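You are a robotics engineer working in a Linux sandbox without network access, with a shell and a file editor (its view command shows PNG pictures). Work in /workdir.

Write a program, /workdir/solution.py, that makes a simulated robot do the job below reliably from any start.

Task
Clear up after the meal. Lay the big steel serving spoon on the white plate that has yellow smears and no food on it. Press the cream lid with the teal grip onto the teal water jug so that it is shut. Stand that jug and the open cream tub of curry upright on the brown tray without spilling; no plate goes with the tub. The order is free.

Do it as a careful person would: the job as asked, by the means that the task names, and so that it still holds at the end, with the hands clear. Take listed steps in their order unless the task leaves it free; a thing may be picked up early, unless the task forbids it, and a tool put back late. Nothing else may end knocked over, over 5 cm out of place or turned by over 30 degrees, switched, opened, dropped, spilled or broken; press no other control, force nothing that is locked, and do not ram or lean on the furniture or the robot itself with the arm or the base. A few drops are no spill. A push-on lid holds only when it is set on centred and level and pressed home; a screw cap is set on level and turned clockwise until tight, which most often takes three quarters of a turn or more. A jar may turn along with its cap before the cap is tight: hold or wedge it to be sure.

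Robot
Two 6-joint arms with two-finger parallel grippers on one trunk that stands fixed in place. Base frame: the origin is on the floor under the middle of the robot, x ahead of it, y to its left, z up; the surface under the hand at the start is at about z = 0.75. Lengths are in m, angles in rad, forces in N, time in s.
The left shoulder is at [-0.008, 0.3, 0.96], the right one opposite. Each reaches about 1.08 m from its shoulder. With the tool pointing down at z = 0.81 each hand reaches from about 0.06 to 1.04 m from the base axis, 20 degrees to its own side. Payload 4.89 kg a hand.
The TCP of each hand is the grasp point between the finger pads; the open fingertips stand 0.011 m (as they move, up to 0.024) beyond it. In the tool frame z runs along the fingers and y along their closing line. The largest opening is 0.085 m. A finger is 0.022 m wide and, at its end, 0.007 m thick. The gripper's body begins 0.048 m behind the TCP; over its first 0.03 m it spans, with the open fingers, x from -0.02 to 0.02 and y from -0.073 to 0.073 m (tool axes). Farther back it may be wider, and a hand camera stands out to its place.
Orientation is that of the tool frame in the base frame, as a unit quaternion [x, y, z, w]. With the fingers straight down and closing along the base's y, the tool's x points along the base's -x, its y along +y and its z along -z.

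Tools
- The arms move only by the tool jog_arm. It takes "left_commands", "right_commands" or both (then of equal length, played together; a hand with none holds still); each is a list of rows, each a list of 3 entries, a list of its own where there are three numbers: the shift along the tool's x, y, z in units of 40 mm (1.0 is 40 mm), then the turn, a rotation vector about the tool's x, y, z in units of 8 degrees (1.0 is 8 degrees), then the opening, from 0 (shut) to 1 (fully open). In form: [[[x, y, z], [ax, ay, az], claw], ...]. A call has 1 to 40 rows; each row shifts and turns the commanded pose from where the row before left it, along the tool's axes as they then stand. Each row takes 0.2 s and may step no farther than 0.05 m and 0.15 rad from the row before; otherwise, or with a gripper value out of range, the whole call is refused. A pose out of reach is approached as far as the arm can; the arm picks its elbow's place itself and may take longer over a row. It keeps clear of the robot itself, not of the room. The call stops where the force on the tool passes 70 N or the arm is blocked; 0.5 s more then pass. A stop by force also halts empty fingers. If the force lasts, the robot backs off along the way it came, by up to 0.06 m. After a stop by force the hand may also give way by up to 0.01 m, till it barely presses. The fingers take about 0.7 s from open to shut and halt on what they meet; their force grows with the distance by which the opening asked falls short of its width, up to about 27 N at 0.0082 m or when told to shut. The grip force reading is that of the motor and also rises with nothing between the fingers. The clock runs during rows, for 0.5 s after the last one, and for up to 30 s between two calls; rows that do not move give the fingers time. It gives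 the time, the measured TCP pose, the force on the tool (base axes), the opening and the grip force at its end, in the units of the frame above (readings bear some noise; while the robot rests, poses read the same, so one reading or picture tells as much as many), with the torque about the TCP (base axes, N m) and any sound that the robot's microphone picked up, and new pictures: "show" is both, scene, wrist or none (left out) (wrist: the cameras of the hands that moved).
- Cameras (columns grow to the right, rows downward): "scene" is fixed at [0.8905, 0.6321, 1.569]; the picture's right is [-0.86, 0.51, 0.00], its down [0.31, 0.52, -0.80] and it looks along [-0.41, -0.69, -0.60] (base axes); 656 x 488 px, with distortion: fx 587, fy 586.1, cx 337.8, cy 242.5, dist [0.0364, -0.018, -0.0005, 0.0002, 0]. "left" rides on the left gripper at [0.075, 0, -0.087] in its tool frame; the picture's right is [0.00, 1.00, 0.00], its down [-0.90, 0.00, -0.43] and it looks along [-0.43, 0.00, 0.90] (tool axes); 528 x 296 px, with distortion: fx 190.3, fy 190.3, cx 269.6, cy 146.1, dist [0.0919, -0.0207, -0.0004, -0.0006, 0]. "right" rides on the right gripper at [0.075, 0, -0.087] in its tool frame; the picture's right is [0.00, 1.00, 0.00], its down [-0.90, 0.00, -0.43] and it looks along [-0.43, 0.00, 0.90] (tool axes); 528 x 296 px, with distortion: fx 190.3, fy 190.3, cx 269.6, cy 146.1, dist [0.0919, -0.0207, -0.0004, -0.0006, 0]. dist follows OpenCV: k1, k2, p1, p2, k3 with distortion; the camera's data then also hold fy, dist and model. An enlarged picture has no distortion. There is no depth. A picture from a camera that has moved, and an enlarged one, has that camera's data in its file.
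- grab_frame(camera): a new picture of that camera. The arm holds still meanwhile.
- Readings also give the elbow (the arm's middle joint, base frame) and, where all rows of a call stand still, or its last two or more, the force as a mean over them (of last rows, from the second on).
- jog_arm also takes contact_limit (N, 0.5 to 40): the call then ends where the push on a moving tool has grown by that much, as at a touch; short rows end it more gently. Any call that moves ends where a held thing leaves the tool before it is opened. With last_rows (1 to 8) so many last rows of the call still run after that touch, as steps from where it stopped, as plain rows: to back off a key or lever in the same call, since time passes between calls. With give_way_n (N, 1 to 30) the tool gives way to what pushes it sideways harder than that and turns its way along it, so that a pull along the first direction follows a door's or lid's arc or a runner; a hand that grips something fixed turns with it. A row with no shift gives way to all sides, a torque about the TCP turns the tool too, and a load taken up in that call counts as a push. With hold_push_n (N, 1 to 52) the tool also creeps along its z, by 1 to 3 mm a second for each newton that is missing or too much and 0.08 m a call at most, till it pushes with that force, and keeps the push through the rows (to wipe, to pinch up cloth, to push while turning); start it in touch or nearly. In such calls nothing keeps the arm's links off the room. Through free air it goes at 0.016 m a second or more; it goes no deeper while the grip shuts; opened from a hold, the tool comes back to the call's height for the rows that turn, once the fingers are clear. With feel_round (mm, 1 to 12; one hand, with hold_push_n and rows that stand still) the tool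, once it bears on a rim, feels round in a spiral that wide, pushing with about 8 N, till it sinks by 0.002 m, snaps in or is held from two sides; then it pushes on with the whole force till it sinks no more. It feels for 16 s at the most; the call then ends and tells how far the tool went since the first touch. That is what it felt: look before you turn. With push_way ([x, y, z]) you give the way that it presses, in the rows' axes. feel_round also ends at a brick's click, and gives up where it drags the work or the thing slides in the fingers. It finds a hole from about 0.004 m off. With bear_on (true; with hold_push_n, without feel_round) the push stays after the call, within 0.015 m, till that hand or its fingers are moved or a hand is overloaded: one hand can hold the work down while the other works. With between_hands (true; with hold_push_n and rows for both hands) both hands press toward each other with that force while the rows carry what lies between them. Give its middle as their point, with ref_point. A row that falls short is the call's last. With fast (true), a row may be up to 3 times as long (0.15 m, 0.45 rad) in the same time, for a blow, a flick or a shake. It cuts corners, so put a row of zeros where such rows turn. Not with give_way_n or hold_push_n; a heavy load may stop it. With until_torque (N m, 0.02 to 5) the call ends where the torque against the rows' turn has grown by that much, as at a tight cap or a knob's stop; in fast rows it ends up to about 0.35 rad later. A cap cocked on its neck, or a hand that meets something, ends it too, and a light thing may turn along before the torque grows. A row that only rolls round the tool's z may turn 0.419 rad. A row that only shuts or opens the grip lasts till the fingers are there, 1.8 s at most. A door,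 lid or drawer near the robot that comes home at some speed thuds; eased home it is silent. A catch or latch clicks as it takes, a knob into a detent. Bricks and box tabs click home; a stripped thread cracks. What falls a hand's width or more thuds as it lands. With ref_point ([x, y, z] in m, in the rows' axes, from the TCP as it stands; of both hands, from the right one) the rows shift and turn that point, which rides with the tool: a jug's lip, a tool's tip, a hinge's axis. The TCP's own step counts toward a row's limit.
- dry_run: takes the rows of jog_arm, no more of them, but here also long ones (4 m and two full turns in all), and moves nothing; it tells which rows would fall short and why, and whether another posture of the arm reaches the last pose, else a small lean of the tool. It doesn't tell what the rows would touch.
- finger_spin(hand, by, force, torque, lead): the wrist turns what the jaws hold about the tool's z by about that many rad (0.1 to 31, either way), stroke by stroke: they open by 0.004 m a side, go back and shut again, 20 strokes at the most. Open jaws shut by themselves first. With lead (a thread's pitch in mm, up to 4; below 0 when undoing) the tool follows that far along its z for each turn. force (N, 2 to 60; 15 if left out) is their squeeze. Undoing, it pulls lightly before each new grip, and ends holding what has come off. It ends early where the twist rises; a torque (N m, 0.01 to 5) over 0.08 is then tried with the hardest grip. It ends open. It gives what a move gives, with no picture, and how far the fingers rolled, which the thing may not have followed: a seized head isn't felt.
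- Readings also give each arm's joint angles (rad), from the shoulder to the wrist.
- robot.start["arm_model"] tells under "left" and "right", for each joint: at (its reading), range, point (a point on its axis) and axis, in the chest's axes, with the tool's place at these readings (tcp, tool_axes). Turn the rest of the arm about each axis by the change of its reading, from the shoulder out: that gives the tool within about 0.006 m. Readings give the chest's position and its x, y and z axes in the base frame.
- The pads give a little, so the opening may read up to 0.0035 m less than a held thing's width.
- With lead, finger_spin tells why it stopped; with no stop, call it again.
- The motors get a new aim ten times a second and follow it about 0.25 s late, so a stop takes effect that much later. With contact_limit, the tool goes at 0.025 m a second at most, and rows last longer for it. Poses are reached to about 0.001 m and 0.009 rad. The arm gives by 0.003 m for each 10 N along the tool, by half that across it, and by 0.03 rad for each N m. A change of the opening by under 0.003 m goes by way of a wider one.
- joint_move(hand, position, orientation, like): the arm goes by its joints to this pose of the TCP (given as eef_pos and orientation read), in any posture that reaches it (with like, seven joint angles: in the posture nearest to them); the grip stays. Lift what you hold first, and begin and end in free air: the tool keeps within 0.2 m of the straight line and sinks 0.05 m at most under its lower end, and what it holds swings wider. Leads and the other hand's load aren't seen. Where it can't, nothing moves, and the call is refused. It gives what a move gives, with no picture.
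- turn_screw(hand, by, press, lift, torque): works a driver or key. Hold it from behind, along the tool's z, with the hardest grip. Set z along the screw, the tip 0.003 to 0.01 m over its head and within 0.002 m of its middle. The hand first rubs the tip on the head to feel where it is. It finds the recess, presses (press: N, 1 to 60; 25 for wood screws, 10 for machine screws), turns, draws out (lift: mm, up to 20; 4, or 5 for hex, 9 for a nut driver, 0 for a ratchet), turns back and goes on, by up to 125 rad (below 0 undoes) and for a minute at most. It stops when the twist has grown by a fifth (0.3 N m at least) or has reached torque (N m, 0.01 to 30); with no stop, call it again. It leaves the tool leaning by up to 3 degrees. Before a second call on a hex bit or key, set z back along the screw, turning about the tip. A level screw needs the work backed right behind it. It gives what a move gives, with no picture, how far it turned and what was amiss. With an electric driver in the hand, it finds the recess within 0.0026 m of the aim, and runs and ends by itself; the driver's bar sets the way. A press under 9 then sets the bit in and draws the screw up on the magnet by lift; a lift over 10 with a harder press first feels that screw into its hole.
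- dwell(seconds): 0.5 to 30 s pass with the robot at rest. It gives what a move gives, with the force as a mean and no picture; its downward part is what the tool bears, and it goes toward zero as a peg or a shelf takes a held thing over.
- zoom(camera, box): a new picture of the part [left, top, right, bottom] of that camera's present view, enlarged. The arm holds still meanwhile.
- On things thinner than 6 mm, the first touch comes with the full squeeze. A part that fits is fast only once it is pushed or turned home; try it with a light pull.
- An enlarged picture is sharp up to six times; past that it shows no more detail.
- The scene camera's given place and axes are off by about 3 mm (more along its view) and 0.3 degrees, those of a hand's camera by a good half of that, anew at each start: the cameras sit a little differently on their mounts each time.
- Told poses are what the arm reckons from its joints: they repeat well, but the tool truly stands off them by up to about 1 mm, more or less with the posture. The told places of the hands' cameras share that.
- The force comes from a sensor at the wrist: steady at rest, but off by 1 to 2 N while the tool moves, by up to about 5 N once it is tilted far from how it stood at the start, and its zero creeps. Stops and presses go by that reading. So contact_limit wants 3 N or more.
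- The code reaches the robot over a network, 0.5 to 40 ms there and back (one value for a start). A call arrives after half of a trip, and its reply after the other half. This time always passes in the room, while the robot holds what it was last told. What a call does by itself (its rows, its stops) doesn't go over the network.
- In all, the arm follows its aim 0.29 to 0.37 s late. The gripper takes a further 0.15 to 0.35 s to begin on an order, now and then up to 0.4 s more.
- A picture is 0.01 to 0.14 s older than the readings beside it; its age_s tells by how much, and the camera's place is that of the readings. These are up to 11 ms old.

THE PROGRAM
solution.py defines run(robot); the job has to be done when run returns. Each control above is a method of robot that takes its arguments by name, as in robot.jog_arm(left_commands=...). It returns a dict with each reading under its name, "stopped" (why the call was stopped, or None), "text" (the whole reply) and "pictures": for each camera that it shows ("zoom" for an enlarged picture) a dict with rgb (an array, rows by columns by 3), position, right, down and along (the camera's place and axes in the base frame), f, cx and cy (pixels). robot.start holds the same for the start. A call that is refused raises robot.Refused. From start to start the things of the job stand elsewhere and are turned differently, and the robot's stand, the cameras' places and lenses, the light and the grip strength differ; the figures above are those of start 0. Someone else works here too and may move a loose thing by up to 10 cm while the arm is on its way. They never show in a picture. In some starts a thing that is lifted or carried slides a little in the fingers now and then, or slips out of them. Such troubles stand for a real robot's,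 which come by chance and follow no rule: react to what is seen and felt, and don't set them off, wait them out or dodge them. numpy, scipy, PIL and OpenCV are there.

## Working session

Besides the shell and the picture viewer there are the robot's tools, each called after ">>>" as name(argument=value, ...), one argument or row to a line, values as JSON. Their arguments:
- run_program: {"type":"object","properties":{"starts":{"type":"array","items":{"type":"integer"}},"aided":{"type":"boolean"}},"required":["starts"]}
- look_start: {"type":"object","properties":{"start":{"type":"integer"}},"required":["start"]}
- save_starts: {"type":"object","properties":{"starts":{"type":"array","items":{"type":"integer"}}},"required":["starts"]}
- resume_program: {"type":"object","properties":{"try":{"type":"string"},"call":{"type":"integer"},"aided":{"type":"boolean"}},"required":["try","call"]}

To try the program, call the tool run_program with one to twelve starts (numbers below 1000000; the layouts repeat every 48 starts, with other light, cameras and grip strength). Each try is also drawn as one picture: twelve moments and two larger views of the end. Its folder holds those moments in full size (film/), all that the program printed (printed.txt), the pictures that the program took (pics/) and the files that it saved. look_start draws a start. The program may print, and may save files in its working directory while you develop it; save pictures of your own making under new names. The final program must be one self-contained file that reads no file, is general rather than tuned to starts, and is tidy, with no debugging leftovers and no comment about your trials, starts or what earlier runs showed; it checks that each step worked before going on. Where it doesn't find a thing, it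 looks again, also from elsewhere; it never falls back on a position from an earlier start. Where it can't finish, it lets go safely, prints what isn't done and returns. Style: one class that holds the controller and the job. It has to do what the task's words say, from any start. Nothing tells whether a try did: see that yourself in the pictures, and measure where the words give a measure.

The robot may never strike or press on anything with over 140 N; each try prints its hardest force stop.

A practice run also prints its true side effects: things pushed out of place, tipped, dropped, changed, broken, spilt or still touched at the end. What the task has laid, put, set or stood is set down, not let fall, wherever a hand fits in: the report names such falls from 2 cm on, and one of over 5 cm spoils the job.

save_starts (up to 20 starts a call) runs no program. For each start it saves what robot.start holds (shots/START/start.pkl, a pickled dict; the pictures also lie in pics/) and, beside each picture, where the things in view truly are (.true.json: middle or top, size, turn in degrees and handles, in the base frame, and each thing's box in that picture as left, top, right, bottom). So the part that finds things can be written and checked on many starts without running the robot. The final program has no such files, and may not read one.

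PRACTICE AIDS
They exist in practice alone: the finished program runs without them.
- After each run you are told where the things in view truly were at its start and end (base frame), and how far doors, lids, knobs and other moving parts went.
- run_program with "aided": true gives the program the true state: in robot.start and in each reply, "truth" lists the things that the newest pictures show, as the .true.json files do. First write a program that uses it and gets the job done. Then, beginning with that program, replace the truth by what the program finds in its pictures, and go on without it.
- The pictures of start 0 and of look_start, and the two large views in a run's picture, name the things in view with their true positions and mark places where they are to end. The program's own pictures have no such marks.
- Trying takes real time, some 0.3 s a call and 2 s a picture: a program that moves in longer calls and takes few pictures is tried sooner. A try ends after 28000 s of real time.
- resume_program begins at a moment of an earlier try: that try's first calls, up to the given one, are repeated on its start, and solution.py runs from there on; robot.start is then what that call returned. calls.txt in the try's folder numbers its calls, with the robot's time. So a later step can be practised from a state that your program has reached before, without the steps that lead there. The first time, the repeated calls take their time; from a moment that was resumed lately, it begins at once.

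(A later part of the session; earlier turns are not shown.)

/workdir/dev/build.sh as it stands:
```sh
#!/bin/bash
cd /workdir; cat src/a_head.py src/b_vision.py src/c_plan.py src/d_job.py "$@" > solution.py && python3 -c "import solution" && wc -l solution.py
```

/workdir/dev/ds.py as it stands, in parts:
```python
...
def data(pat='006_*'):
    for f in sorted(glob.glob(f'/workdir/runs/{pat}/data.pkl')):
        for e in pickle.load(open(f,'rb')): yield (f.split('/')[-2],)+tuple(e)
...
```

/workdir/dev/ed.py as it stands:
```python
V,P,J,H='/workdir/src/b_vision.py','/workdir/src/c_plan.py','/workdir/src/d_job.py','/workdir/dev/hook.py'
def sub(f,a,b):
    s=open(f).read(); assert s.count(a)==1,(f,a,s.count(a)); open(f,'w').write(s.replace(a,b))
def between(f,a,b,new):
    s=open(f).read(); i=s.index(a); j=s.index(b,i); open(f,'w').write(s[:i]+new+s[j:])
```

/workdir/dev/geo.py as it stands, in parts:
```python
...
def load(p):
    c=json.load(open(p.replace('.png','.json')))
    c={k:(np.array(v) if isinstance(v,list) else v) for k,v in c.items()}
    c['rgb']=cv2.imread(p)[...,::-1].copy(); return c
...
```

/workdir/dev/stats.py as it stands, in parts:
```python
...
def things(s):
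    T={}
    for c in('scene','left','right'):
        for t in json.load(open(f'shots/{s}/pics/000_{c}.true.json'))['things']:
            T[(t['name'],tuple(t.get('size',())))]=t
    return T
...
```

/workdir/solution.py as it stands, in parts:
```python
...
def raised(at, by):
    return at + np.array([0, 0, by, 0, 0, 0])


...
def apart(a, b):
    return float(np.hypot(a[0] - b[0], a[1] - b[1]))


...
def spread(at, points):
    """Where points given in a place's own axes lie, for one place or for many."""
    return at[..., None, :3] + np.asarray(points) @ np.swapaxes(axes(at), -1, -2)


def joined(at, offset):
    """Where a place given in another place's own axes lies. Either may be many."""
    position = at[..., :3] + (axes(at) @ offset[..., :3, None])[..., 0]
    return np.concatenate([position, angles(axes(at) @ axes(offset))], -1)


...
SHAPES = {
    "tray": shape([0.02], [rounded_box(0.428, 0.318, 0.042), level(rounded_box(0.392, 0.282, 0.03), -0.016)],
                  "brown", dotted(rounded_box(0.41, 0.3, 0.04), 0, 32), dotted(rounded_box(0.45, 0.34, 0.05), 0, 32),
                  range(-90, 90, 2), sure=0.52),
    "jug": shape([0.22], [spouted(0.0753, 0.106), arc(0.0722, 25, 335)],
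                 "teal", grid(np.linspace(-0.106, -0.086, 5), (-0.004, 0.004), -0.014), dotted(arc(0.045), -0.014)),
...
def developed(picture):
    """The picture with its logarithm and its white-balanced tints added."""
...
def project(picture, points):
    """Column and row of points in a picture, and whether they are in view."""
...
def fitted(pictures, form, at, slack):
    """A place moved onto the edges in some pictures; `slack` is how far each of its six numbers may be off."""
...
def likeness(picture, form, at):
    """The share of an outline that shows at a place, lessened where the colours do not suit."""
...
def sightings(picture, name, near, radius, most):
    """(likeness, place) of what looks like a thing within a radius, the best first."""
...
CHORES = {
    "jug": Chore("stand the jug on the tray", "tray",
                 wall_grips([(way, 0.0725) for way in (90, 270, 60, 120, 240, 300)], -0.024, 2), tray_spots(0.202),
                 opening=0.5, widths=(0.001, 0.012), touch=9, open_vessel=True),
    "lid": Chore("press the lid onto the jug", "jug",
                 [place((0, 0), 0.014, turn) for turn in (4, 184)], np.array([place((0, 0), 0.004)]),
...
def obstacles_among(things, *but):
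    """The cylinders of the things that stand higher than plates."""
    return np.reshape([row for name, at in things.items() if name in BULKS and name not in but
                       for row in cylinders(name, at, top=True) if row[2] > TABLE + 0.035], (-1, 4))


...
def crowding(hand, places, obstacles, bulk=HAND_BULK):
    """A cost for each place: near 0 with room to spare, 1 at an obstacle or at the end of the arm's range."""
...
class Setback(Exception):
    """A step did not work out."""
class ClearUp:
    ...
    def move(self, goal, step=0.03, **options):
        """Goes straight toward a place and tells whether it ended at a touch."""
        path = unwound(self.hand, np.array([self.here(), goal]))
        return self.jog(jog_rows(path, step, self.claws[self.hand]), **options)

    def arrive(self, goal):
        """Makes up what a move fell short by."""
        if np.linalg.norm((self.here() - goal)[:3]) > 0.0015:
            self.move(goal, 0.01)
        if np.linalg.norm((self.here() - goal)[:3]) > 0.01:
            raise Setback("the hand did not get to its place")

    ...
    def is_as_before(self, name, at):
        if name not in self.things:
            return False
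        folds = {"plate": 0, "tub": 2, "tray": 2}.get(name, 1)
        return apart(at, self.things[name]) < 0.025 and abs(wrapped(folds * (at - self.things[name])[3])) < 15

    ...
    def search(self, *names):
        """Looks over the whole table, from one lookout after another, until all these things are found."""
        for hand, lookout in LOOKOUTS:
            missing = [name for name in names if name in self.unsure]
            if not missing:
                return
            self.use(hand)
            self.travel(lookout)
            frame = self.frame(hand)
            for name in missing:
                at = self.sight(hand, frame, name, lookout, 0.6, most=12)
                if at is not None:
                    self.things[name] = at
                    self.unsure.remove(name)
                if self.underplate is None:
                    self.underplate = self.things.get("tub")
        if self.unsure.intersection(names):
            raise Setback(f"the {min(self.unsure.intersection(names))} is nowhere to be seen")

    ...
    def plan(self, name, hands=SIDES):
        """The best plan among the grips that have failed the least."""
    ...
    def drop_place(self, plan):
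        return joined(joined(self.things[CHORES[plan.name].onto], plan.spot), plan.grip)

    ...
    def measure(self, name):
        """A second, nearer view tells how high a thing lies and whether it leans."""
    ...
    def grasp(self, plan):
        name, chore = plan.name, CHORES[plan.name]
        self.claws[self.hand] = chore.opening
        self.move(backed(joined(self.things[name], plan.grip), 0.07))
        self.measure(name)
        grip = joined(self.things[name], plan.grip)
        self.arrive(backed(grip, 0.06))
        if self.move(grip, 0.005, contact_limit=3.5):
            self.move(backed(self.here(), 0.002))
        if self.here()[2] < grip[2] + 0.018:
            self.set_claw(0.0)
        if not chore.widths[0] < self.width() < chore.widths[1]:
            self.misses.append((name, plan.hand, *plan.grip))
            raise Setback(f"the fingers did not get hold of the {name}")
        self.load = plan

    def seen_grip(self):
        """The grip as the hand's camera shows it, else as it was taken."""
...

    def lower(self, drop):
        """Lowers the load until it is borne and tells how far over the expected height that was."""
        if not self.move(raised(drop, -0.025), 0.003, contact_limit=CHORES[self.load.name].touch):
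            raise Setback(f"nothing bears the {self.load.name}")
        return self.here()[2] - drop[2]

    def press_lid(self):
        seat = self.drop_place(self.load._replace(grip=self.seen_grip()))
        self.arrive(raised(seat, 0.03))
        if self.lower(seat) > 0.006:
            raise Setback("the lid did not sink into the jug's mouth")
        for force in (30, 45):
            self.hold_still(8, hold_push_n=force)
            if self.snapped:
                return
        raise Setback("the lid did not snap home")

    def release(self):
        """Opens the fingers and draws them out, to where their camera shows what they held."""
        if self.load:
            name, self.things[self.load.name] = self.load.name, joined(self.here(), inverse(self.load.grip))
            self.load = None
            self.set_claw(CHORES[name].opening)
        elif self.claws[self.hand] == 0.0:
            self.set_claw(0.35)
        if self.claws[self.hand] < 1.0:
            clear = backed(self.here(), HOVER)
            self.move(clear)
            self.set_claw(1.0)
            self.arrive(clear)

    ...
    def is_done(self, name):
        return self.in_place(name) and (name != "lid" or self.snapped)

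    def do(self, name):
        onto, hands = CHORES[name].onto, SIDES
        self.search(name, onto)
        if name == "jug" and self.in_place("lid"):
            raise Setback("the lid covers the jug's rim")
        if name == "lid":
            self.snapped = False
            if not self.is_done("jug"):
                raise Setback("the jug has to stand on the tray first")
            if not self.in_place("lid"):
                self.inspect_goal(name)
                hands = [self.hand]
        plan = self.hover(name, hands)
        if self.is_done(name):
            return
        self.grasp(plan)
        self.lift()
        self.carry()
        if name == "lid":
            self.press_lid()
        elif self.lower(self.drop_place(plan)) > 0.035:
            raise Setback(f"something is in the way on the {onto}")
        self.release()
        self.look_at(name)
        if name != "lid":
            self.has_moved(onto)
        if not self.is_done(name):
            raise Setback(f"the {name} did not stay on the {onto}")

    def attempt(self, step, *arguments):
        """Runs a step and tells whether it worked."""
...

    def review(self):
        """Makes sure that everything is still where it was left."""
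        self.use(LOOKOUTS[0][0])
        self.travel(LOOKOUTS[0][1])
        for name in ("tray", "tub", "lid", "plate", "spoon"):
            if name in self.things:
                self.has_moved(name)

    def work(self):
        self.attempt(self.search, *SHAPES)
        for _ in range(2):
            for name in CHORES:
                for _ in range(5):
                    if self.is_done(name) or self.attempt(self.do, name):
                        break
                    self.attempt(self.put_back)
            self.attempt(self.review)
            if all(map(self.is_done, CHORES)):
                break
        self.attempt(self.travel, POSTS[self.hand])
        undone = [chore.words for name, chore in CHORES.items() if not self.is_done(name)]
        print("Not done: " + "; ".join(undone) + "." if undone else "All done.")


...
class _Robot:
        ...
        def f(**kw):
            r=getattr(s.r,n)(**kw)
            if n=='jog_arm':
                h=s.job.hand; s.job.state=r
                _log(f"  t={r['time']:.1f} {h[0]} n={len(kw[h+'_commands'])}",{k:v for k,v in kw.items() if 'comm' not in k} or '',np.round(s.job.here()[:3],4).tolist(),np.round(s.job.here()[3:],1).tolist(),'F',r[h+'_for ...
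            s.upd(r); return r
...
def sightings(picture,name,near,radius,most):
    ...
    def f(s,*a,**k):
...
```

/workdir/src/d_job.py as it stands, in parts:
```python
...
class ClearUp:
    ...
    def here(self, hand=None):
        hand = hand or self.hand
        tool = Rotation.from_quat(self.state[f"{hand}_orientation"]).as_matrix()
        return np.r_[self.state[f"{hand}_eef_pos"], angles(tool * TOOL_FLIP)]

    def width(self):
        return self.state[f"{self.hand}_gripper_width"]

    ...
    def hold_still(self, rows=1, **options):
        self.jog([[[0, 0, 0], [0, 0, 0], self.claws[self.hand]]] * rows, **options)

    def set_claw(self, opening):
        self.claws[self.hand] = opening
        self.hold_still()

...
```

```bash
cd /workdir && grep -n "DO \|SETBACK" runs/014_start104/log.txt | head -20; awk '/DO lid/{c++} c>=1 && c<=3' runs/014_start104/log.txt | cut -c1-220 | sed -n 20,130p
```

```text
35:DO jug
77:DO lid
102:SETBACK the lid slipped out of the fingers
108:DO lid
141:SETBACK the lid did not snap home
156:DO lid
158:SETBACK no hand has room to carry the lid
161:DO lid
178:SETBACK no hand has room to carry the lid
181:DO lid
197:SETBACK no hand has room to carry the lid
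200:DO spoon
238:DO tub
258:SETBACK the tub slipped out of the fingers
264:DO tub
333:DO jug
343:DO lid
349:SETBACK no hand has room to carry the lid
352:DO lid
366:SETBACK no hand has room to carry the lid
     held [ 0.145  0.995 -0.3    0.352] tilt 0
    close lid 0.57 [-0.414 -0.645  0.654] seen_grip other 0.4 [ 0.324 -0.012]
  t=102.5 l n=10  [0.4601, 0.1286, 1.0524] [-30.3, 0.0, 0.0] F [0.3, 0.0, -0.2] M [0.0, 0.06, 0.01] w 0.026  heard: thud
     held [  10.426   -9.109 -277.4     -5.731] tilt 14
  t=104.5 l n=4  [0.4603, 0.1287, 1.0526] [-30.3, 0.0, 0.0] F [-0.2, 0.0, -0.1] M [0.0, -0.01, 0.01] w 0.0 
     held [   8.143   -3.61  -276.6     -5.731] tilt 13
SETBACK the lid slipped out of the fingers
PUT_BACK
RELEASE
  t=105.9 l n=1  [0.4603, 0.1287, 1.0526] [-30.3, 0.0, 0.0] F [0.1, 0.0, -0.2] M [0.01, 0.03, 0.0] w 0.0299 
  t=107.7 l n=6  [0.4599, 0.129, 1.2024] [-30.3, 0.0, 0.0] F [-0.2, -0.2, -0.4] M [0.03, -0.01, -0.01] w 0.0299 
  t=109.1 l n=1  [0.4607, 0.1293, 1.2025] [-30.3, 0.0, 0.0] F [-0.6, 0.2, -0.2] M [-0.01, -0.07, -0.01] w 0.0851 
DO lid
SEARCH lid jug
PLAN lid left 0.25 [0.    0.    0.014 4.    0.    0.   ] [0.    0.    0.004 0.    0.    0.   ]
  t=111.8 l n=9  [0.4525, 0.3102, 1.1398] [29.7, 0.3, -0.1] F [0.2, -0.3, 0.1] M [0.05, 0.05, -0.01] w 0.0851 
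    see jug r=0.13 0.96T[-0.7,-1.3,-0.6,-0.5,0.0] 0.41F[0.44,0.33] 0.06F[0.43,0.26] 
    see jug zoom 0.90T[-0.7,-1.3,0.3,-1.5,0.0] 
PLAN lid left 0.25 [0.    0.    0.014 4.    0.    0.   ] [0.    0.    0.004 0.    0.    0.   ]
  t=114.8 l n=9  [0.4599, 0.1282, 1.2021] [-30.3, -0.0, 0.4] F [-0.3, 0.9, -0.2] M [-0.13, -0.02, 0.0] w 0.0851 
    see lid r=0.13 0.94T[-1.2,-2.6,21.0,1.2,0.0] 0.78T[-0.6,-0.7,3.0,4.7,0.0] 0.18F[0.45,0.27] 
    see lid zoom 0.94T[-1.6,-2.3,21.0,1.8,0.0] 
GRASP
  t=118.5 l n=12  [0.4649, 0.1262, 0.8688] [-34.1, -0.3, -0.2] F [0.4, 0.2, 0.6] M [-0.03, 0.08, 0.0] w 0.0336 
    close lid 0.66 [-1.681 -0.727 19.07 ] measure other 0 [-7.305 -5.652]
  t=120.3 l n=5  [0.462, 0.1401, 0.8555] [-35.5, -6.6, -6.1] F [-0.9, 0.0, -0.1] M [0.0, -0.11, 0.01] w 0.0336 
  t=123.5 l n=13 {'contact_limit': 3.5} [0.4665, 0.1304, 0.8012] [-35.5, -7.6, -6.1] F [-0.5, 0.0, -0.1] M [0.01, -0.04, 0.01] w 0.0336  the left forearm leant on something, up to 58 N
  t=124.7 l n=1  [0.4666, 0.1307, 0.8016] [-35.6, -7.3, -6.2] F [-2.2, 1.5, 3.5] M [-0.13, -0.29, 0.05] w 0.008  the left forearm leant on something, up to 62 N
LIFT
  t=126.5 l n=6  [0.4642, 0.1314, 0.843] [-35.5, -6.8, -6.3] F [0.0, -0.3, -1.5] M [0.04, 0.02, 0.0] w 0.008  the left forearm leant on something, up to 38 N
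     held [ -4.397   1.515 -15.7     0.253] tilt 8
    close lid 0.63 [-0.781  0.442 11.942] seen_grip other 0.32 [-7.247 -5.766]
CARRY
  t=130.6 l n=16  [0.4527, 0.3111, 1.0356] [29.4, 0.1, -0.2] F [-0.6, 0.6, -0.4] M [-0.1, -0.05, 0.01] w 0.008 
     held [-2.635  0.162 -9.602  0.565] tilt 3
PRESS_LID
    close lid 0.49 [ 0.585 -3.369  4.211] seen_grip other 0.32 [ 0.043 -0.225]
  t=131.9 l n=2  [0.4539, 0.3154, 1.0257] [29.3, 0.0, -0.1] F [0.2, -0.2, -0.2] M [0.04, 0.03, 0.0] w 0.008 
     held [-2.949  0.231 -9.701 -0.324] tilt 3
LOWER
  t=135.0 l n=19 {'contact_limit': 4} [0.4547, 0.3157, 0.9959] [29.8, -0.9, 0.3] F [0.0, 0.1, 0.4] M [0.06, -0.13, 0.0] w 0.008 stopped in row 13 (left hand): the force on the tool changed
     held [-2.78   0.314 -5.86   0.2  ] tilt 2
  -> lower 0.0002358703881191193
  t=137.2 l n=8 {'hold_push_n': 30} [0.4552, 0.3155, 0.9918] [29.9, -0.9, 0.1] F [-4.0, 1.5, 29.2] M [0.02, -0.09, 0.02] w 0.008 
  t=139.4 l n=8 {'hold_push_n': 45} [0.4558, 0.3156, 0.9885] [29.9, -0.5, -0.0] F [-6.2, 2.0, 44.3] M [-0.04, 0.24, 0.03] w 0.008 
SETBACK the lid did not snap home
PUT_BACK
  t=141.0 l n=5  [0.4545, 0.3154, 1.0189] [29.9, -0.1, 0.2] F [-0.4, -0.4, -1.1] M [0.07, -0.05, -0.02] w 0.008 
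     held [-3.516  0.177  0.103  0.093] tilt 0
  t=144.8 l n=16  [0.4638, 0.1304, 0.8425] [-35.9, -7.1, -6.2] F [-0.8, -0.5, -0.3] M [0.08, -0.08, 0.02] w 0.008 
     held [ -5.669   1.691 -21.09    0.623] tilt 9
LOWER
  t=148.1 l n=24 {'contact_limit': 4} [0.4639, 0.1307, 0.8054] [-35.7, -6.9, -6.2] F [-0.3, 0.1, -0.9] M [-0.02, -0.01, 0.01] w 0.008 stopped in row 14 (left hand): the force on the tool changed
     held [ -6.195   2.317 -21.874   0.474] tilt 10
  -> lower 0.009510747207489678
RELEASE
  t=149.5 l n=1  [0.464, 0.1307, 0.8055] [-35.7, -6.9, -6.2] F [-1.0, 0.0, -0.6] M [-0.02, -0.13, 0.02] w 0.034 
     MOVED ('jug lid', 0.182) [0.474, 0.12, 0.787] -40.0 -> [0.474, 0.121, 0.783] -40.0 11
  t=151.3 l n=6  [0.4586, 0.1546, 0.954] [-35.7, -7.1, -6.2] F [-0.6, -0.1, -1.0] M [-0.01, -0.07, -0.01] w 0.034 
  t=152.9 l n=1  [0.4586, 0.1547, 0.954] [-35.6, -6.9, -6.1] F [-0.8, 0.1, -0.7] M [-0.04, -0.1, 0.01] w 0.0849 
DO lid
SEARCH lid jug
SETBACK no hand has room to carry the lid
PUT_BACK
RELEASE
```

View /workdir/runs/014_start104/film.png

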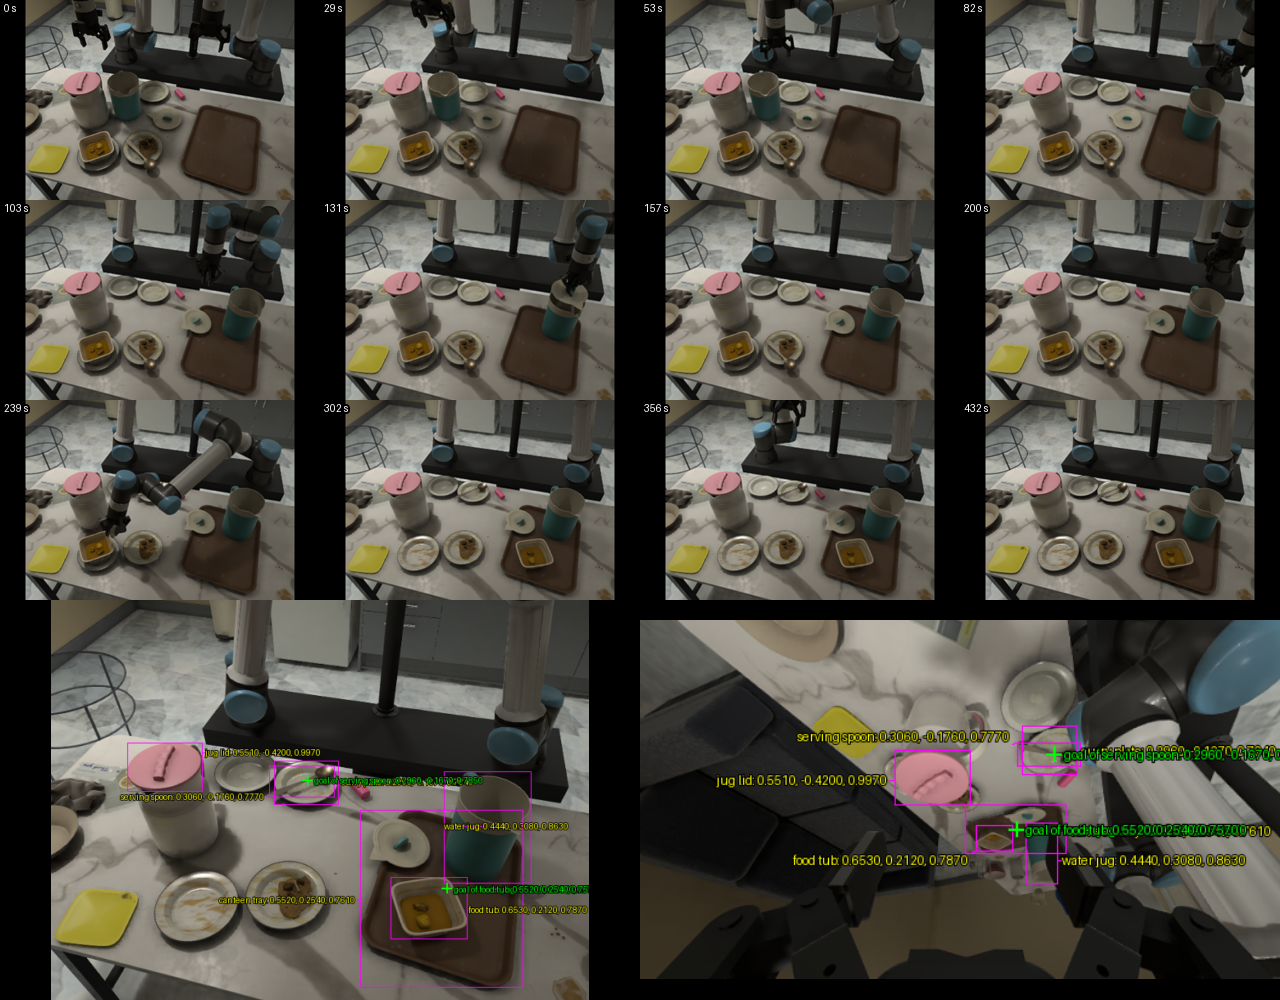

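```bash
cd /workdir && cat runs/014_start109/printed.txt | head -12; awk '/DO jug/{c++} c>=1 && c<=2' runs/014_start109/log.txt | cut -c1-230 | sed -n 1,70p; grep -l leant runs/014*/log.txt; grep leant runs/014*/log.txt | cut -c1-250
```

```text
drop jug 0.88
Setback: something is in the way on the tray.
Setback: the jug is nowhere to be seen.
Setback: the jug is nowhere to be seen.
Setback: the jug is nowhere to be seen.
Setback: the jug is nowhere to be seen.
Setback: the jug is nowhere to be seen.
Setback: the jug is nowhere to be seen.
Setback: the jug is nowhere to be seen.
Setback: the jug is nowhere to be seen.
Setback: the jug is nowhere to be seen.
Setback: no hand has room to carry the spoon.
DO jug
SEARCH jug tray
PLAN jug left 2.84 [ 0.     0.072 -0.024  0.     0.    -2.   ] [ 0.105  0.     0.202 30.     0.     0.   ]
  t=29.9 r n=18  [0.3611, -0.6203, 1.299] [62.0, -25.0, 0.1] F [0.4, 0.4, -0.1] M [-0.07, 0.08, 0.02] w 0.0852 
  t=30.8 r n=1  [0.3601, -0.6205, 1.2997] [62.1, -24.9, 0.1] F [0.4, 0.5, 0.0] M [-0.06, 0.07, 0.03] w 0.0852 
  t=36.1 l n=22  [0.4852, -0.1899, 1.0964] [27.5, -0.2, -2.1] F [-0.7, 1.2, 0.4] M [-0.17, -0.08, -0.01] w 0.0852 
  t=37.0 l n=1  [0.4836, -0.1896, 1.0964] [27.5, 0.2, -1.9] F [-0.2, 0.2, 0.5] M [-0.03, 0.0, 0.0] w 0.0852 
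    see jug r=0.13 0.92T[1.2,-0.2,0.9,-0.8,0.0] 0.38F[0.54,-0.31] 0.32F[0.52,-0.35] 
    see jug zoom 0.92T[1.2,-0.2,0.8,-0.9,0.0] 
GRASP
  t=38.8 l n=3  [0.4841, -0.1933, 1.0143] [27.0, -0.1, -1.9] F [-1.4, 0.1, 1.2] M [-0.02, -0.21, 0.01] w 0.0424 
    close jug 0.77 [ 1.154 -0.218  0.242] measure other 0 [-0.065 -0.415]
  t=40.1 l n=2  [0.4865, -0.1934, 1.0044] [26.5, -0.1, -1.9] F [-0.7, 0.6, 1.2] M [-0.07, -0.09, 0.01] w 0.0424 
  t=43.4 l n=13 {'contact_limit': 3.5} [0.4869, -0.1949, 0.9441] [26.5, 0.1, -2.3] F [-0.9, 0.3, 0.8] M [-0.06, -0.13, 0.02] w 0.0424 
  t=45.5 l n=1  [0.4868, -0.1949, 0.9441] [26.3, 0.1, -2.0] F [-1.4, -0.4, 1.2] M [0.19, 0.0, -0.09] w 0.0044 
LIFT
  t=47.4 l n=6  [0.4869, -0.1948, 0.9907] [26.4, 0.0, -2.1] F [-0.7, 0.8, -9.0] M [0.45, 0.15, -0.02] w 0.0048 
     held [ 0.274  1.088 -0.804  2.622] tilt 0
    close jug 0.83 [ 0.634 -1.205  0.193] seen_grip other 0.48 [ 0.024 -0.114]
  t=53.8 l n=27  [0.6857, 0.2805, 0.9919] [28.8, 0.3, -2.3] F [-2.2, -1.9, 1.4] M [-0.08, -0.09, -0.04] w 0.026 
     held [-37.437   8.217 -44.188 -11.849] tilt 0
  t=55.9 l n=4  [0.6859, 0.281, 0.9918] [29.0, 0.4, -2.3] F [-1.0, 1.3, 0.9] M [-0.09, -0.05, 0.03] w 0.0048 
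     held [ -0.282   0.862 -44.152  19.019] tilt 0
CARRY
  t=56.8 l n=1  [0.7018, 0.2886, 0.9917] [28.7, 0.0, -2.0] F [-1.3, 0.3, -3.3] M [-0.12, 0.08, -0.1] w 0.0048 
     held [  0.167   1.052 -43.693  19.249] tilt 0
  t=57.6 l n=1  [0.703, 0.2894, 0.9944] [28.9, 0.0, -1.9] F [-2.0, -0.4, -4.1] M [0.01, -0.1, -0.09] w 0.0048 
HAS_MOVED tray
    see tray r=0.13 
    see tray r=0.13 0.64T[1.8,-4.4,-0.0,0.8,0.0] 0.40F[0.56,0.27] 0.33F[0.57,0.17] 
    see tray zoom 0.57T[0.1,-2.6,-0.0,0.0,0.0] 
    see tray zoom 0.36F[0.57,0.27] 
    see tray zoom 0.31F[0.57,0.17] 
  -> has_moved False
LOWER
  t=60.1 l n=24 {'contact_limit': 9} [0.7034, 0.2897, 0.9917] [29.2, -0.3, -2.0] F [-0.3, -0.3, 0.5] M [0.02, -0.07, 0.0] w 0.0048 stopped in row 5 (left hand): the force on the tool changed 
  -> lower 0.043700000000000294
SETBACK something is in the way on the tray
PUT_BACK
  t=60.9 l n=1  [0.7024, 0.2895, 0.9914] [29.4, -0.3, -2.0] F [0.5, -0.2, -4.9] M [-0.01, -0.04, 0.07] w 0.0048 
  t=65.6 l n=28  [0.5215, -0.0261, 0.9956] [27.2, 0.0, -2.1] F [-1.2, 0.8, 0.1] M [-0.13, -0.18, 0.01] w 0.0 stopped in row 21 (left hand): the held thing left the tool;
     held [111.489 107.093 -99.786  39.798] tilt 56
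RELEASE
  t=67.1 l n=1  [0.5219, -0.0248, 0.9956] [27.2, 0.0, -2.1] F [-0.2, -0.3, 0.3] M [0.05, -0.02, -0.01] w 0.03 
  t=69.0 l n=6  [0.5198, -0.021, 1.1461] [27.2, 0.0, -2.1] F [-1.1, 0.3, 0.3] M [-0.05, -0.14, 0.0] w 0.03 
  t=70.6 l n=1  [0.5199, -0.021, 1.1456] [27.2, 0.0, -2.1] F [-0.7, 0.1, 0.2] M [0.0, -0.09, -0.02] w 0.0852 
DO jug
SEARCH jug tray
PLAN jug left 2.61 [ 0.     0.072 -0.024  0.     0.    -2.   ] [ 0.105  0.     0.202 30.     0.     0.   ]
  t=75.2 l n=1  [0.5188, -0.021, 1.1457] [27.2, 0.0, -2.1] F [-0.9, 0.1, 1.0] M [-0.01, -0.1, -0.02] w 0.0852 
    see jug r=0.13 0.58F[0.58,-0.04] 0.32F[0.61,-0.04] 0.29F[0.58,-0.01] 
    see jug zoom 0.52F[0.58,-0.04] 
SEARCH jug
  t=80.0 l n=17  [0.3593, 0.6193, 1.303] [-62.0, -24.9, 0.1] F [-0.4, -0.5, 1.5] M [0.09, -0.01, 0.0] w 0.0852 
  t=80.9 l n=1  [0.3604, 0.6193, 1.2997] [-62.0, -24.9, -0.2] F [-1.1, -1.1, 1.5] M [0.18, -0.11, 0.1] w 0.0852 
  t=85.2 r n=18  [0.4102, -0.1499, 1.2502] [171.9, 30.0, 0.3] F [-0.2, 1.2, 0.6] M [-0.13, 0.01, -0.04] w 0.0852 
    see jug r=0.6 0.59F[0.58,-0.04] 0.43F[0.48,-0.08] 0.40F[0.45,0.07] 
    see jug zoom 0.44F[0.58,-0.04] 
    see jug zoom 0.35F[0.48,-0.08] 
    see jug zoom 0.34F[0.45,0.07] 
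    see jug zoom 0.27F[0.47,0.13] 
    see jug zoom 0.38F[0.58,-0.04] 
  t=93.6 r n=25  [0.5203, -0.2193, 1.2795] [0.3, 11.8, 0.3] F [-0.8, -0.3, -1.3] M [0.07, -0.09, -0.02] w 0.0852 
    see jug r=0.6 0.53F[0.59,-0.04] 0.48F[0.68,0.11] 0.48F[0.68,0.11] 
    see jug zoom 0.40F[0.59,-0.04] 
    see jug zoom 0.34F[0.68,0.11] 
    see jug zoom 0.33F[0.51,0.11] 
    see jug zoom 0.20F[0.65,-0.03] 
    see jug zoom 0.24F[0.71,0.02] 
    see jug zoom 0.17F[0.64,-0.09] 
runs/014_start104/log.txt
runs/014_start104/log.txt:  t=123.5 l n=13 {'contact_limit': 3.5} [0.4665, 0.1304, 0.8012] [-35.5, -7.6, -6.1] F [-0.5, 0.0, -0.1] M [0.01, -0.04, 0.01] w 0.0336  the left forearm leant on something, up to 58 N
runs/014_start104/log.txt:  t=124.7 l n=1  [0.4666, 0.1307, 0.8016] [-35.6, -7.3, -6.2] F [-2.2, 1.5, 3.5] M [-0.13, -0.29, 0.05] w 0.008  the left forearm leant on something, up to 62 N
runs/014_start104/log.txt:  t=126.5 l n=6  [0.4642, 0.1314, 0.843] [-35.5, -6.8, -6.3] F [0.0, -0.3, -1.5] M [0.04, 0.02, 0.0] w 0.008  the left forearm leant on something, up to 38 N
```

View /workdir/runs/014_start109/film.png

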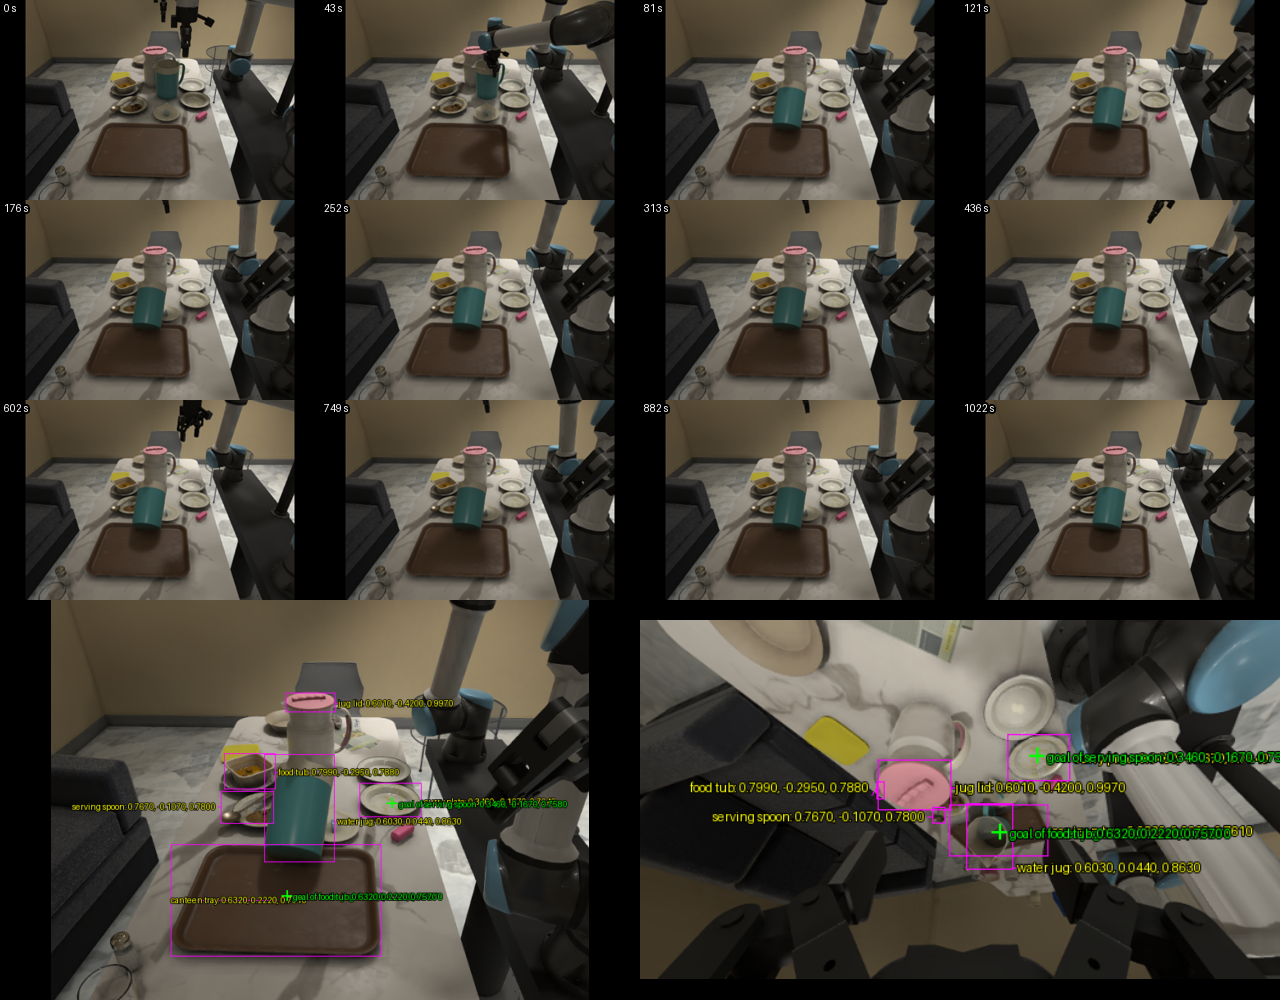

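```bash
cd /workdir && grep -n "hold_push" runs/014_start104/calls.txt | cut -c1-200; grep -n "13[0-9]\.[0-9]" runs/014_start104/calls.txt | cut -c1-160 | head; cat > dev/press_a.py <<'E'

def _main(j):
    j.hand='left'; j.claws['left']=0.0
    j.hold_still(10, hold_push_n=30, give_way_n=2); print('give way', j.snapped, j.here(), j.state['left_force'], j.state['left_moment'])
    if not j.snapped:
        j.set_claw(0.4); j.set_claw(0.0); print(j.here(), j.state['left_force'], j.width())
        j.hold_still(8, hold_push_n=30); print('regrip', j.snapped, j.here(), j.state['left_force'], j.state['left_moment'])
E
dev/build.sh dev/hook.py dev/press_a.py
```

```text
85:85 130.6 s jog_arm
86:86 130.6 s grab_frame
87:87 131.9 s jog_arm
88:88 135.0 s jog_arm
89:89 137.2 s jog_arm
90:90 139.4 s jog_arm
992 solution.py
```

>>> resume_program(
  try="014_start104",
  call=89,
  aided=true,
)

```text
start 104: the program ran to its end; ended at 146 s after 4 calls; force stops 0; side effects: teal jug/cap is still touched; picture: runs/015_start104/film.png
truly, at the start (base frame, m): serving spoon middle [0.717, -0.107, 0.78], turned -125.0 degrees; curry plate middle [0.296, -0.167, 0.764], turned -50.0 degrees; water jug middle [0.46, -0.264, 0.859], turned 28.0 degrees; canteen tray middle [0.552, 0.254, 0.761], turned 174.0 degrees; food tub middle [0.749, -0.295, 0.788], turned -52.0 degrees; jug lid middle [0.551, -0.42, 0.997], turned 2.0 degrees; water jug middle [0.529, -0.421, 0.869], turned 2.0 degrees
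truly, at the end (base frame, m): serving spoon middle [0.717, -0.107, 0.78], turned -125.0 degrees; curry plate middle [0.296, -0.167, 0.764], turned -50.0 degrees; water jug middle [0.445, 0.308, 0.863], turned 27.0 degrees; canteen tray middle [0.552, 0.254, 0.761], turned 174.0 degrees; food tub middle [0.749, -0.295, 0.788], turned -52.0 degrees; jug lid middle [0.468, 0.322, 0.974], turned 26.0 degrees; tumbler middle [0.53, 0.645, 0.796], turned -90.0 degrees; jug lid middle [0.551, -0.42, 0.997], turned 2.0 degrees; mug middle [0.665, 0.625, 0.797], turned 110.0 degrees; toothpick holder middle [0.279, -0.011, 0.764], turned -46.0 degrees
give way False [ 0.455  0.316  0.992 29.908 -0.805 -0.096] [-0.1, -0.8, 28.5] [0.01, -0.05, 0.03]
[ 0.455  0.316  0.992 29.908 -0.805 -0.096] [-0.2, 0.2, 0.2] 0.008
regrip True [ 0.456  0.316  0.992 29.907 -0.723  0.044] [-5.4, 0.9, 30.0] [-0.03, 0.12, 0.0]
t 145.6
```

```bash
cd /workdir/dev && python3 - <<'E'
from ed import *
sub(J,'''            if at is not None:
                if self.is_as_before(name, at):
                    return False''','''            if at is not None:
                self.unsure.discard(name)
                if self.is_as_before(name, at):
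                    return False''')
sub(J,'''        self.measure(name)
        grip = joined(self.things[name], plan.grip)
''','''        self.measure(name)
        if crowding(self.hand, joined(self.things[name], plan.grip), obstacles_among(self.things, name)) > 1:
            self.things[name][4:] = 0  # no room to lean the hand with it
        grip = joined(self.things[name], plan.grip)
''')
between(J,'    def lower(self, drop):','    def release(self):','''    def lower(self, drop):
        """Lowers the load until it is borne and tells how far over the expected height that was."""
        for _ in range(2):  # a very early touch has to be felt twice
            if not self.move(raised(drop, -0.025), 0.003, contact_limit=CHORES[self.load.name].touch):
                raise Setback(f"nothing bears the {self.load.name}")
            if self.here()[2] < drop[2] + 0.022:
                break
        return self.here()[2] - drop[2]

    def press_lid(self):
        seat = self.drop_place(self.load._replace(grip=self.seen_grip()))
        self.arrive(raised(seat, 0.03))
        if self.lower(seat) > 0.006:
            raise Setback("the lid did not sink into the jug's mouth")
        for force in (30, 35, 45):
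            self.hold_still(8, hold_push_n=force)
            if self.snapped:
                return
            self.set_claw(CHORES["lid"].opening)  # lets a cocked lid settle
            self.set_claw(0.0)

''')
sub(J,'''        elif self.lower(self.drop_place(plan)) > 0.035:
            raise Setback(f"something is in the way on the {onto}")
''','''        else:
            self.lower(self.drop_place(plan))
''')
sub(J,'''raise Setback(f"the {name} did not stay on the {onto}")''','''raise Setback(f"the {name} is not home on the {onto}")''')
sub(J,'''("tray", "tub", "lid", "plate", "spoon")''','''("tray", "plate", *CHORES)''')
sub(J,'''            for name in CHORES:
                for _ in range(5):
                    if self.is_done(name) or self.attempt(self.do, name):
                        break
                    self.attempt(self.put_back)
''','''            for name in CHORES:
                self.persist(name)
''')
sub(J,'''    def review(self):''','''    def persist(self, name):
        """Tries a chore a few times, as long as its things can be found."""
        for _ in range(5):
            if not self.attempt(self.search, name, CHORES[name].onto):
                return
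            if self.is_done(name) or self.attempt(self.do, name):
                return
            self.attempt(self.put_back)

    def review(self):''')
sub(J,'''        self.search(name, onto)
        if name == "jug" and''','''        if name == "jug" and''')
E
cd .. && dev/build.sh && cat > dev/t20.py <<'E'
import sys,glob,pickle,collections; sys.path.insert(0,'/workdir')
from solution import *
from multiprocessing import Pool
np.set_printoptions(precision=3,suppress=True,linewidth=200)
def work(f):
    out=[]
    for name,pic,near,radius,most,t in pickle.load(open(f,'rb'))[:260]:
        if radius!=0.03 or name not in('jug','tub','lid') or t is None: continue
        pic=developed(pic); s=sightings(pic,name,near,radius,most)
        if not s or not .3<s[0][0]<.62: continue
        l,at=s[0]; form=SHAPES[name]
        a2=fitted([pic],form,at,(.002,.002,.008,2.5,7,7))
        out.append((name,f.split('/')[-2],round(apart(at,t),3),round(l,2),round(likeness(pic,form,a2),2),a2[2:]))
    return out
if __name__=='__main__':
    fs=[f for p in sys.argv[1:] for f in glob.glob(f'/workdir/runs/{p}*/data.pkl')]
    R=sum(Pool(8).map(work,fs),[])
    for n in('jug','tub','lid'):
        print(n,'true'); [print('  ',*r[1:]) for r in [r for r in R if r[0]==n and r[2]<.04][:14]]
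        print(n,'false',len([r for r in R if r[0]==n and r[2]>=.04])); [print('  ',*r[1:]) for r in sorted([r for r in R if r[0]==n and r[2]>=.04],key=lambda r:-r[4])[:5]]
E
nproc; OMP_NUM_THREADS=1 python3 dev/t20.py 014 012 011
```

```text
923 solution.py
2
jug true
jug false 100
   014_start111 0.052 0.57 0.8 [ 0.986 -0.602 -2.083 -3.024]
   014_start109 0.102 0.36 0.58 [  0.941  75.372 -10.964  -0.847]
   014_start109 0.095 0.52 0.54 [  0.959 273.263  -2.213   3.423]
   014_start109 0.097 0.41 0.52 [  0.947 270.8     5.38   -2.312]
   014_start109 0.097 0.49 0.51 [  0.959 266.523   2.836   0.062]
tub true
   012_start61 0.001 0.58 0.58 [  0.813 -51.099   0.46    2.638]
   012_start55 0.002 0.6 0.67 [  0.817 -51.971  -2.553  -2.   ]
   012_start48 0.0 0.51 0.52 [  0.807 -43.372   3.999  -6.56 ]
   012_start48 0.001 0.47 0.54 [  0.808 -43.45    3.77   -6.161]
   012_start60 0.001 0.58 0.58 [  0.816 -52.432  -2.592  -1.729]
   012_start60 0.006 0.52 0.58 [  0.812 -52.822  -5.902  -6.451]
tub false 0
lid true
   012_start55 0.002 0.62 0.62 [  0.765 279.895  -0.953   1.309]
   012_start60 0.001 0.55 0.55 [  0.766 269.935   0.347  -0.427]
   012_start66 0.0 0.56 0.57 [  0.766 268.015  -6.029   1.664]
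   011_start52 0.003 0.58 0.59 [ 0.974 35.694 -0.416  1.015]
   011_start5 0.002 0.59 0.61 [ 0.974 32.528  0.106  0.314]
lid false 0
```

```bash
cd /workdir && grep -n "MOVED ('water" runs/014_start109/log.txt | head -3; python3 - <<'E'
import pickle,cv2,numpy as np,sys
from solution import *
D=pickle.load(open('runs/014_start109/data.pkl','rb'))
ims=[]
for name,pic,near,radius,most,t in D:
    if name=='jug' and radius==.03 and t is not None and apart(near,t)>.04 and len(ims)<4 and apart(near,(.58,-.04))<.03:
        p=developed(pic); l,at=sightings(p,name,near,radius,most)[0]
        a2=fitted([p],SHAPES[name],at,(.002,.002,.008,2.5,7,7))
        im=pic['rgb'][...,::-1].copy()
        for a,c in((at,(0,0,255)),(a2,(0,255,0))):
            u,v,s=project(p,spread(a,SHAPES[name].points))
            for x,y in zip(u,v): cv2.circle(im,(int(x),int(y)),1,c,-1)
        ims.append(cv2.resize(im,(400,400))); print(t,at,a2)
cv2.imwrite('view/m.png',np.hstack(ims))
E
```

```text
[6.06516580e-01 5.22845437e-02 9.16000000e-01 6.70000000e+01
 0.00000000e+00 0.00000000e+00] [ 5.84452546e-01 -4.00859601e-02  9.67433541e-01  2.72138882e+02
  0.00000000e+00  0.00000000e+00] [ 5.87317877e-01 -3.66354969e-02  9.58878086e-01  2.73263495e+02
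 -2.21292445e+00  3.42250872e+00]
[6.06516580e-01 5.22845437e-02 9.16000000e-01 6.70000000e+01
 0.00000000e+00 0.00000000e+00] [ 5.81675825e-01 -4.10414506e-02  9.70000000e-01  2.51866885e+02
  0.00000000e+00  0.00000000e+00] [ 5.86152278e-01 -3.90357531e-02  9.60241710e-01  2.56949706e+02
  5.35608536e+00 -1.39186608e+00]
[6.06516580e-01 5.22845437e-02 9.16000000e-01 6.70000000e+01
 0.00000000e+00 0.00000000e+00] [ 5.86394349e-01 -4.39390582e-02  9.70000000e-01  2.82982137e+02
  0.00000000e+00  0.00000000e+00] [ 5.88564042e-01 -3.67071000e-02  9.51108944e-01  2.76877335e+02
  4.97696288e+00 -1.90826689e+00]
[6.06516580e-01 5.22845437e-02 9.16000000e-01 6.70000000e+01
 0.00000000e+00 0.00000000e+00] [ 5.68212152e-01 -4.06189063e-02  9.70000000e-01  2.52052263e+02
  0.00000000e+00  0.00000000e+00] [ 5.67872638e-01 -3.61595380e-02  9.79002330e-01  2.52592033e+02
  4.62682692e+00  3.46118223e-01]
```

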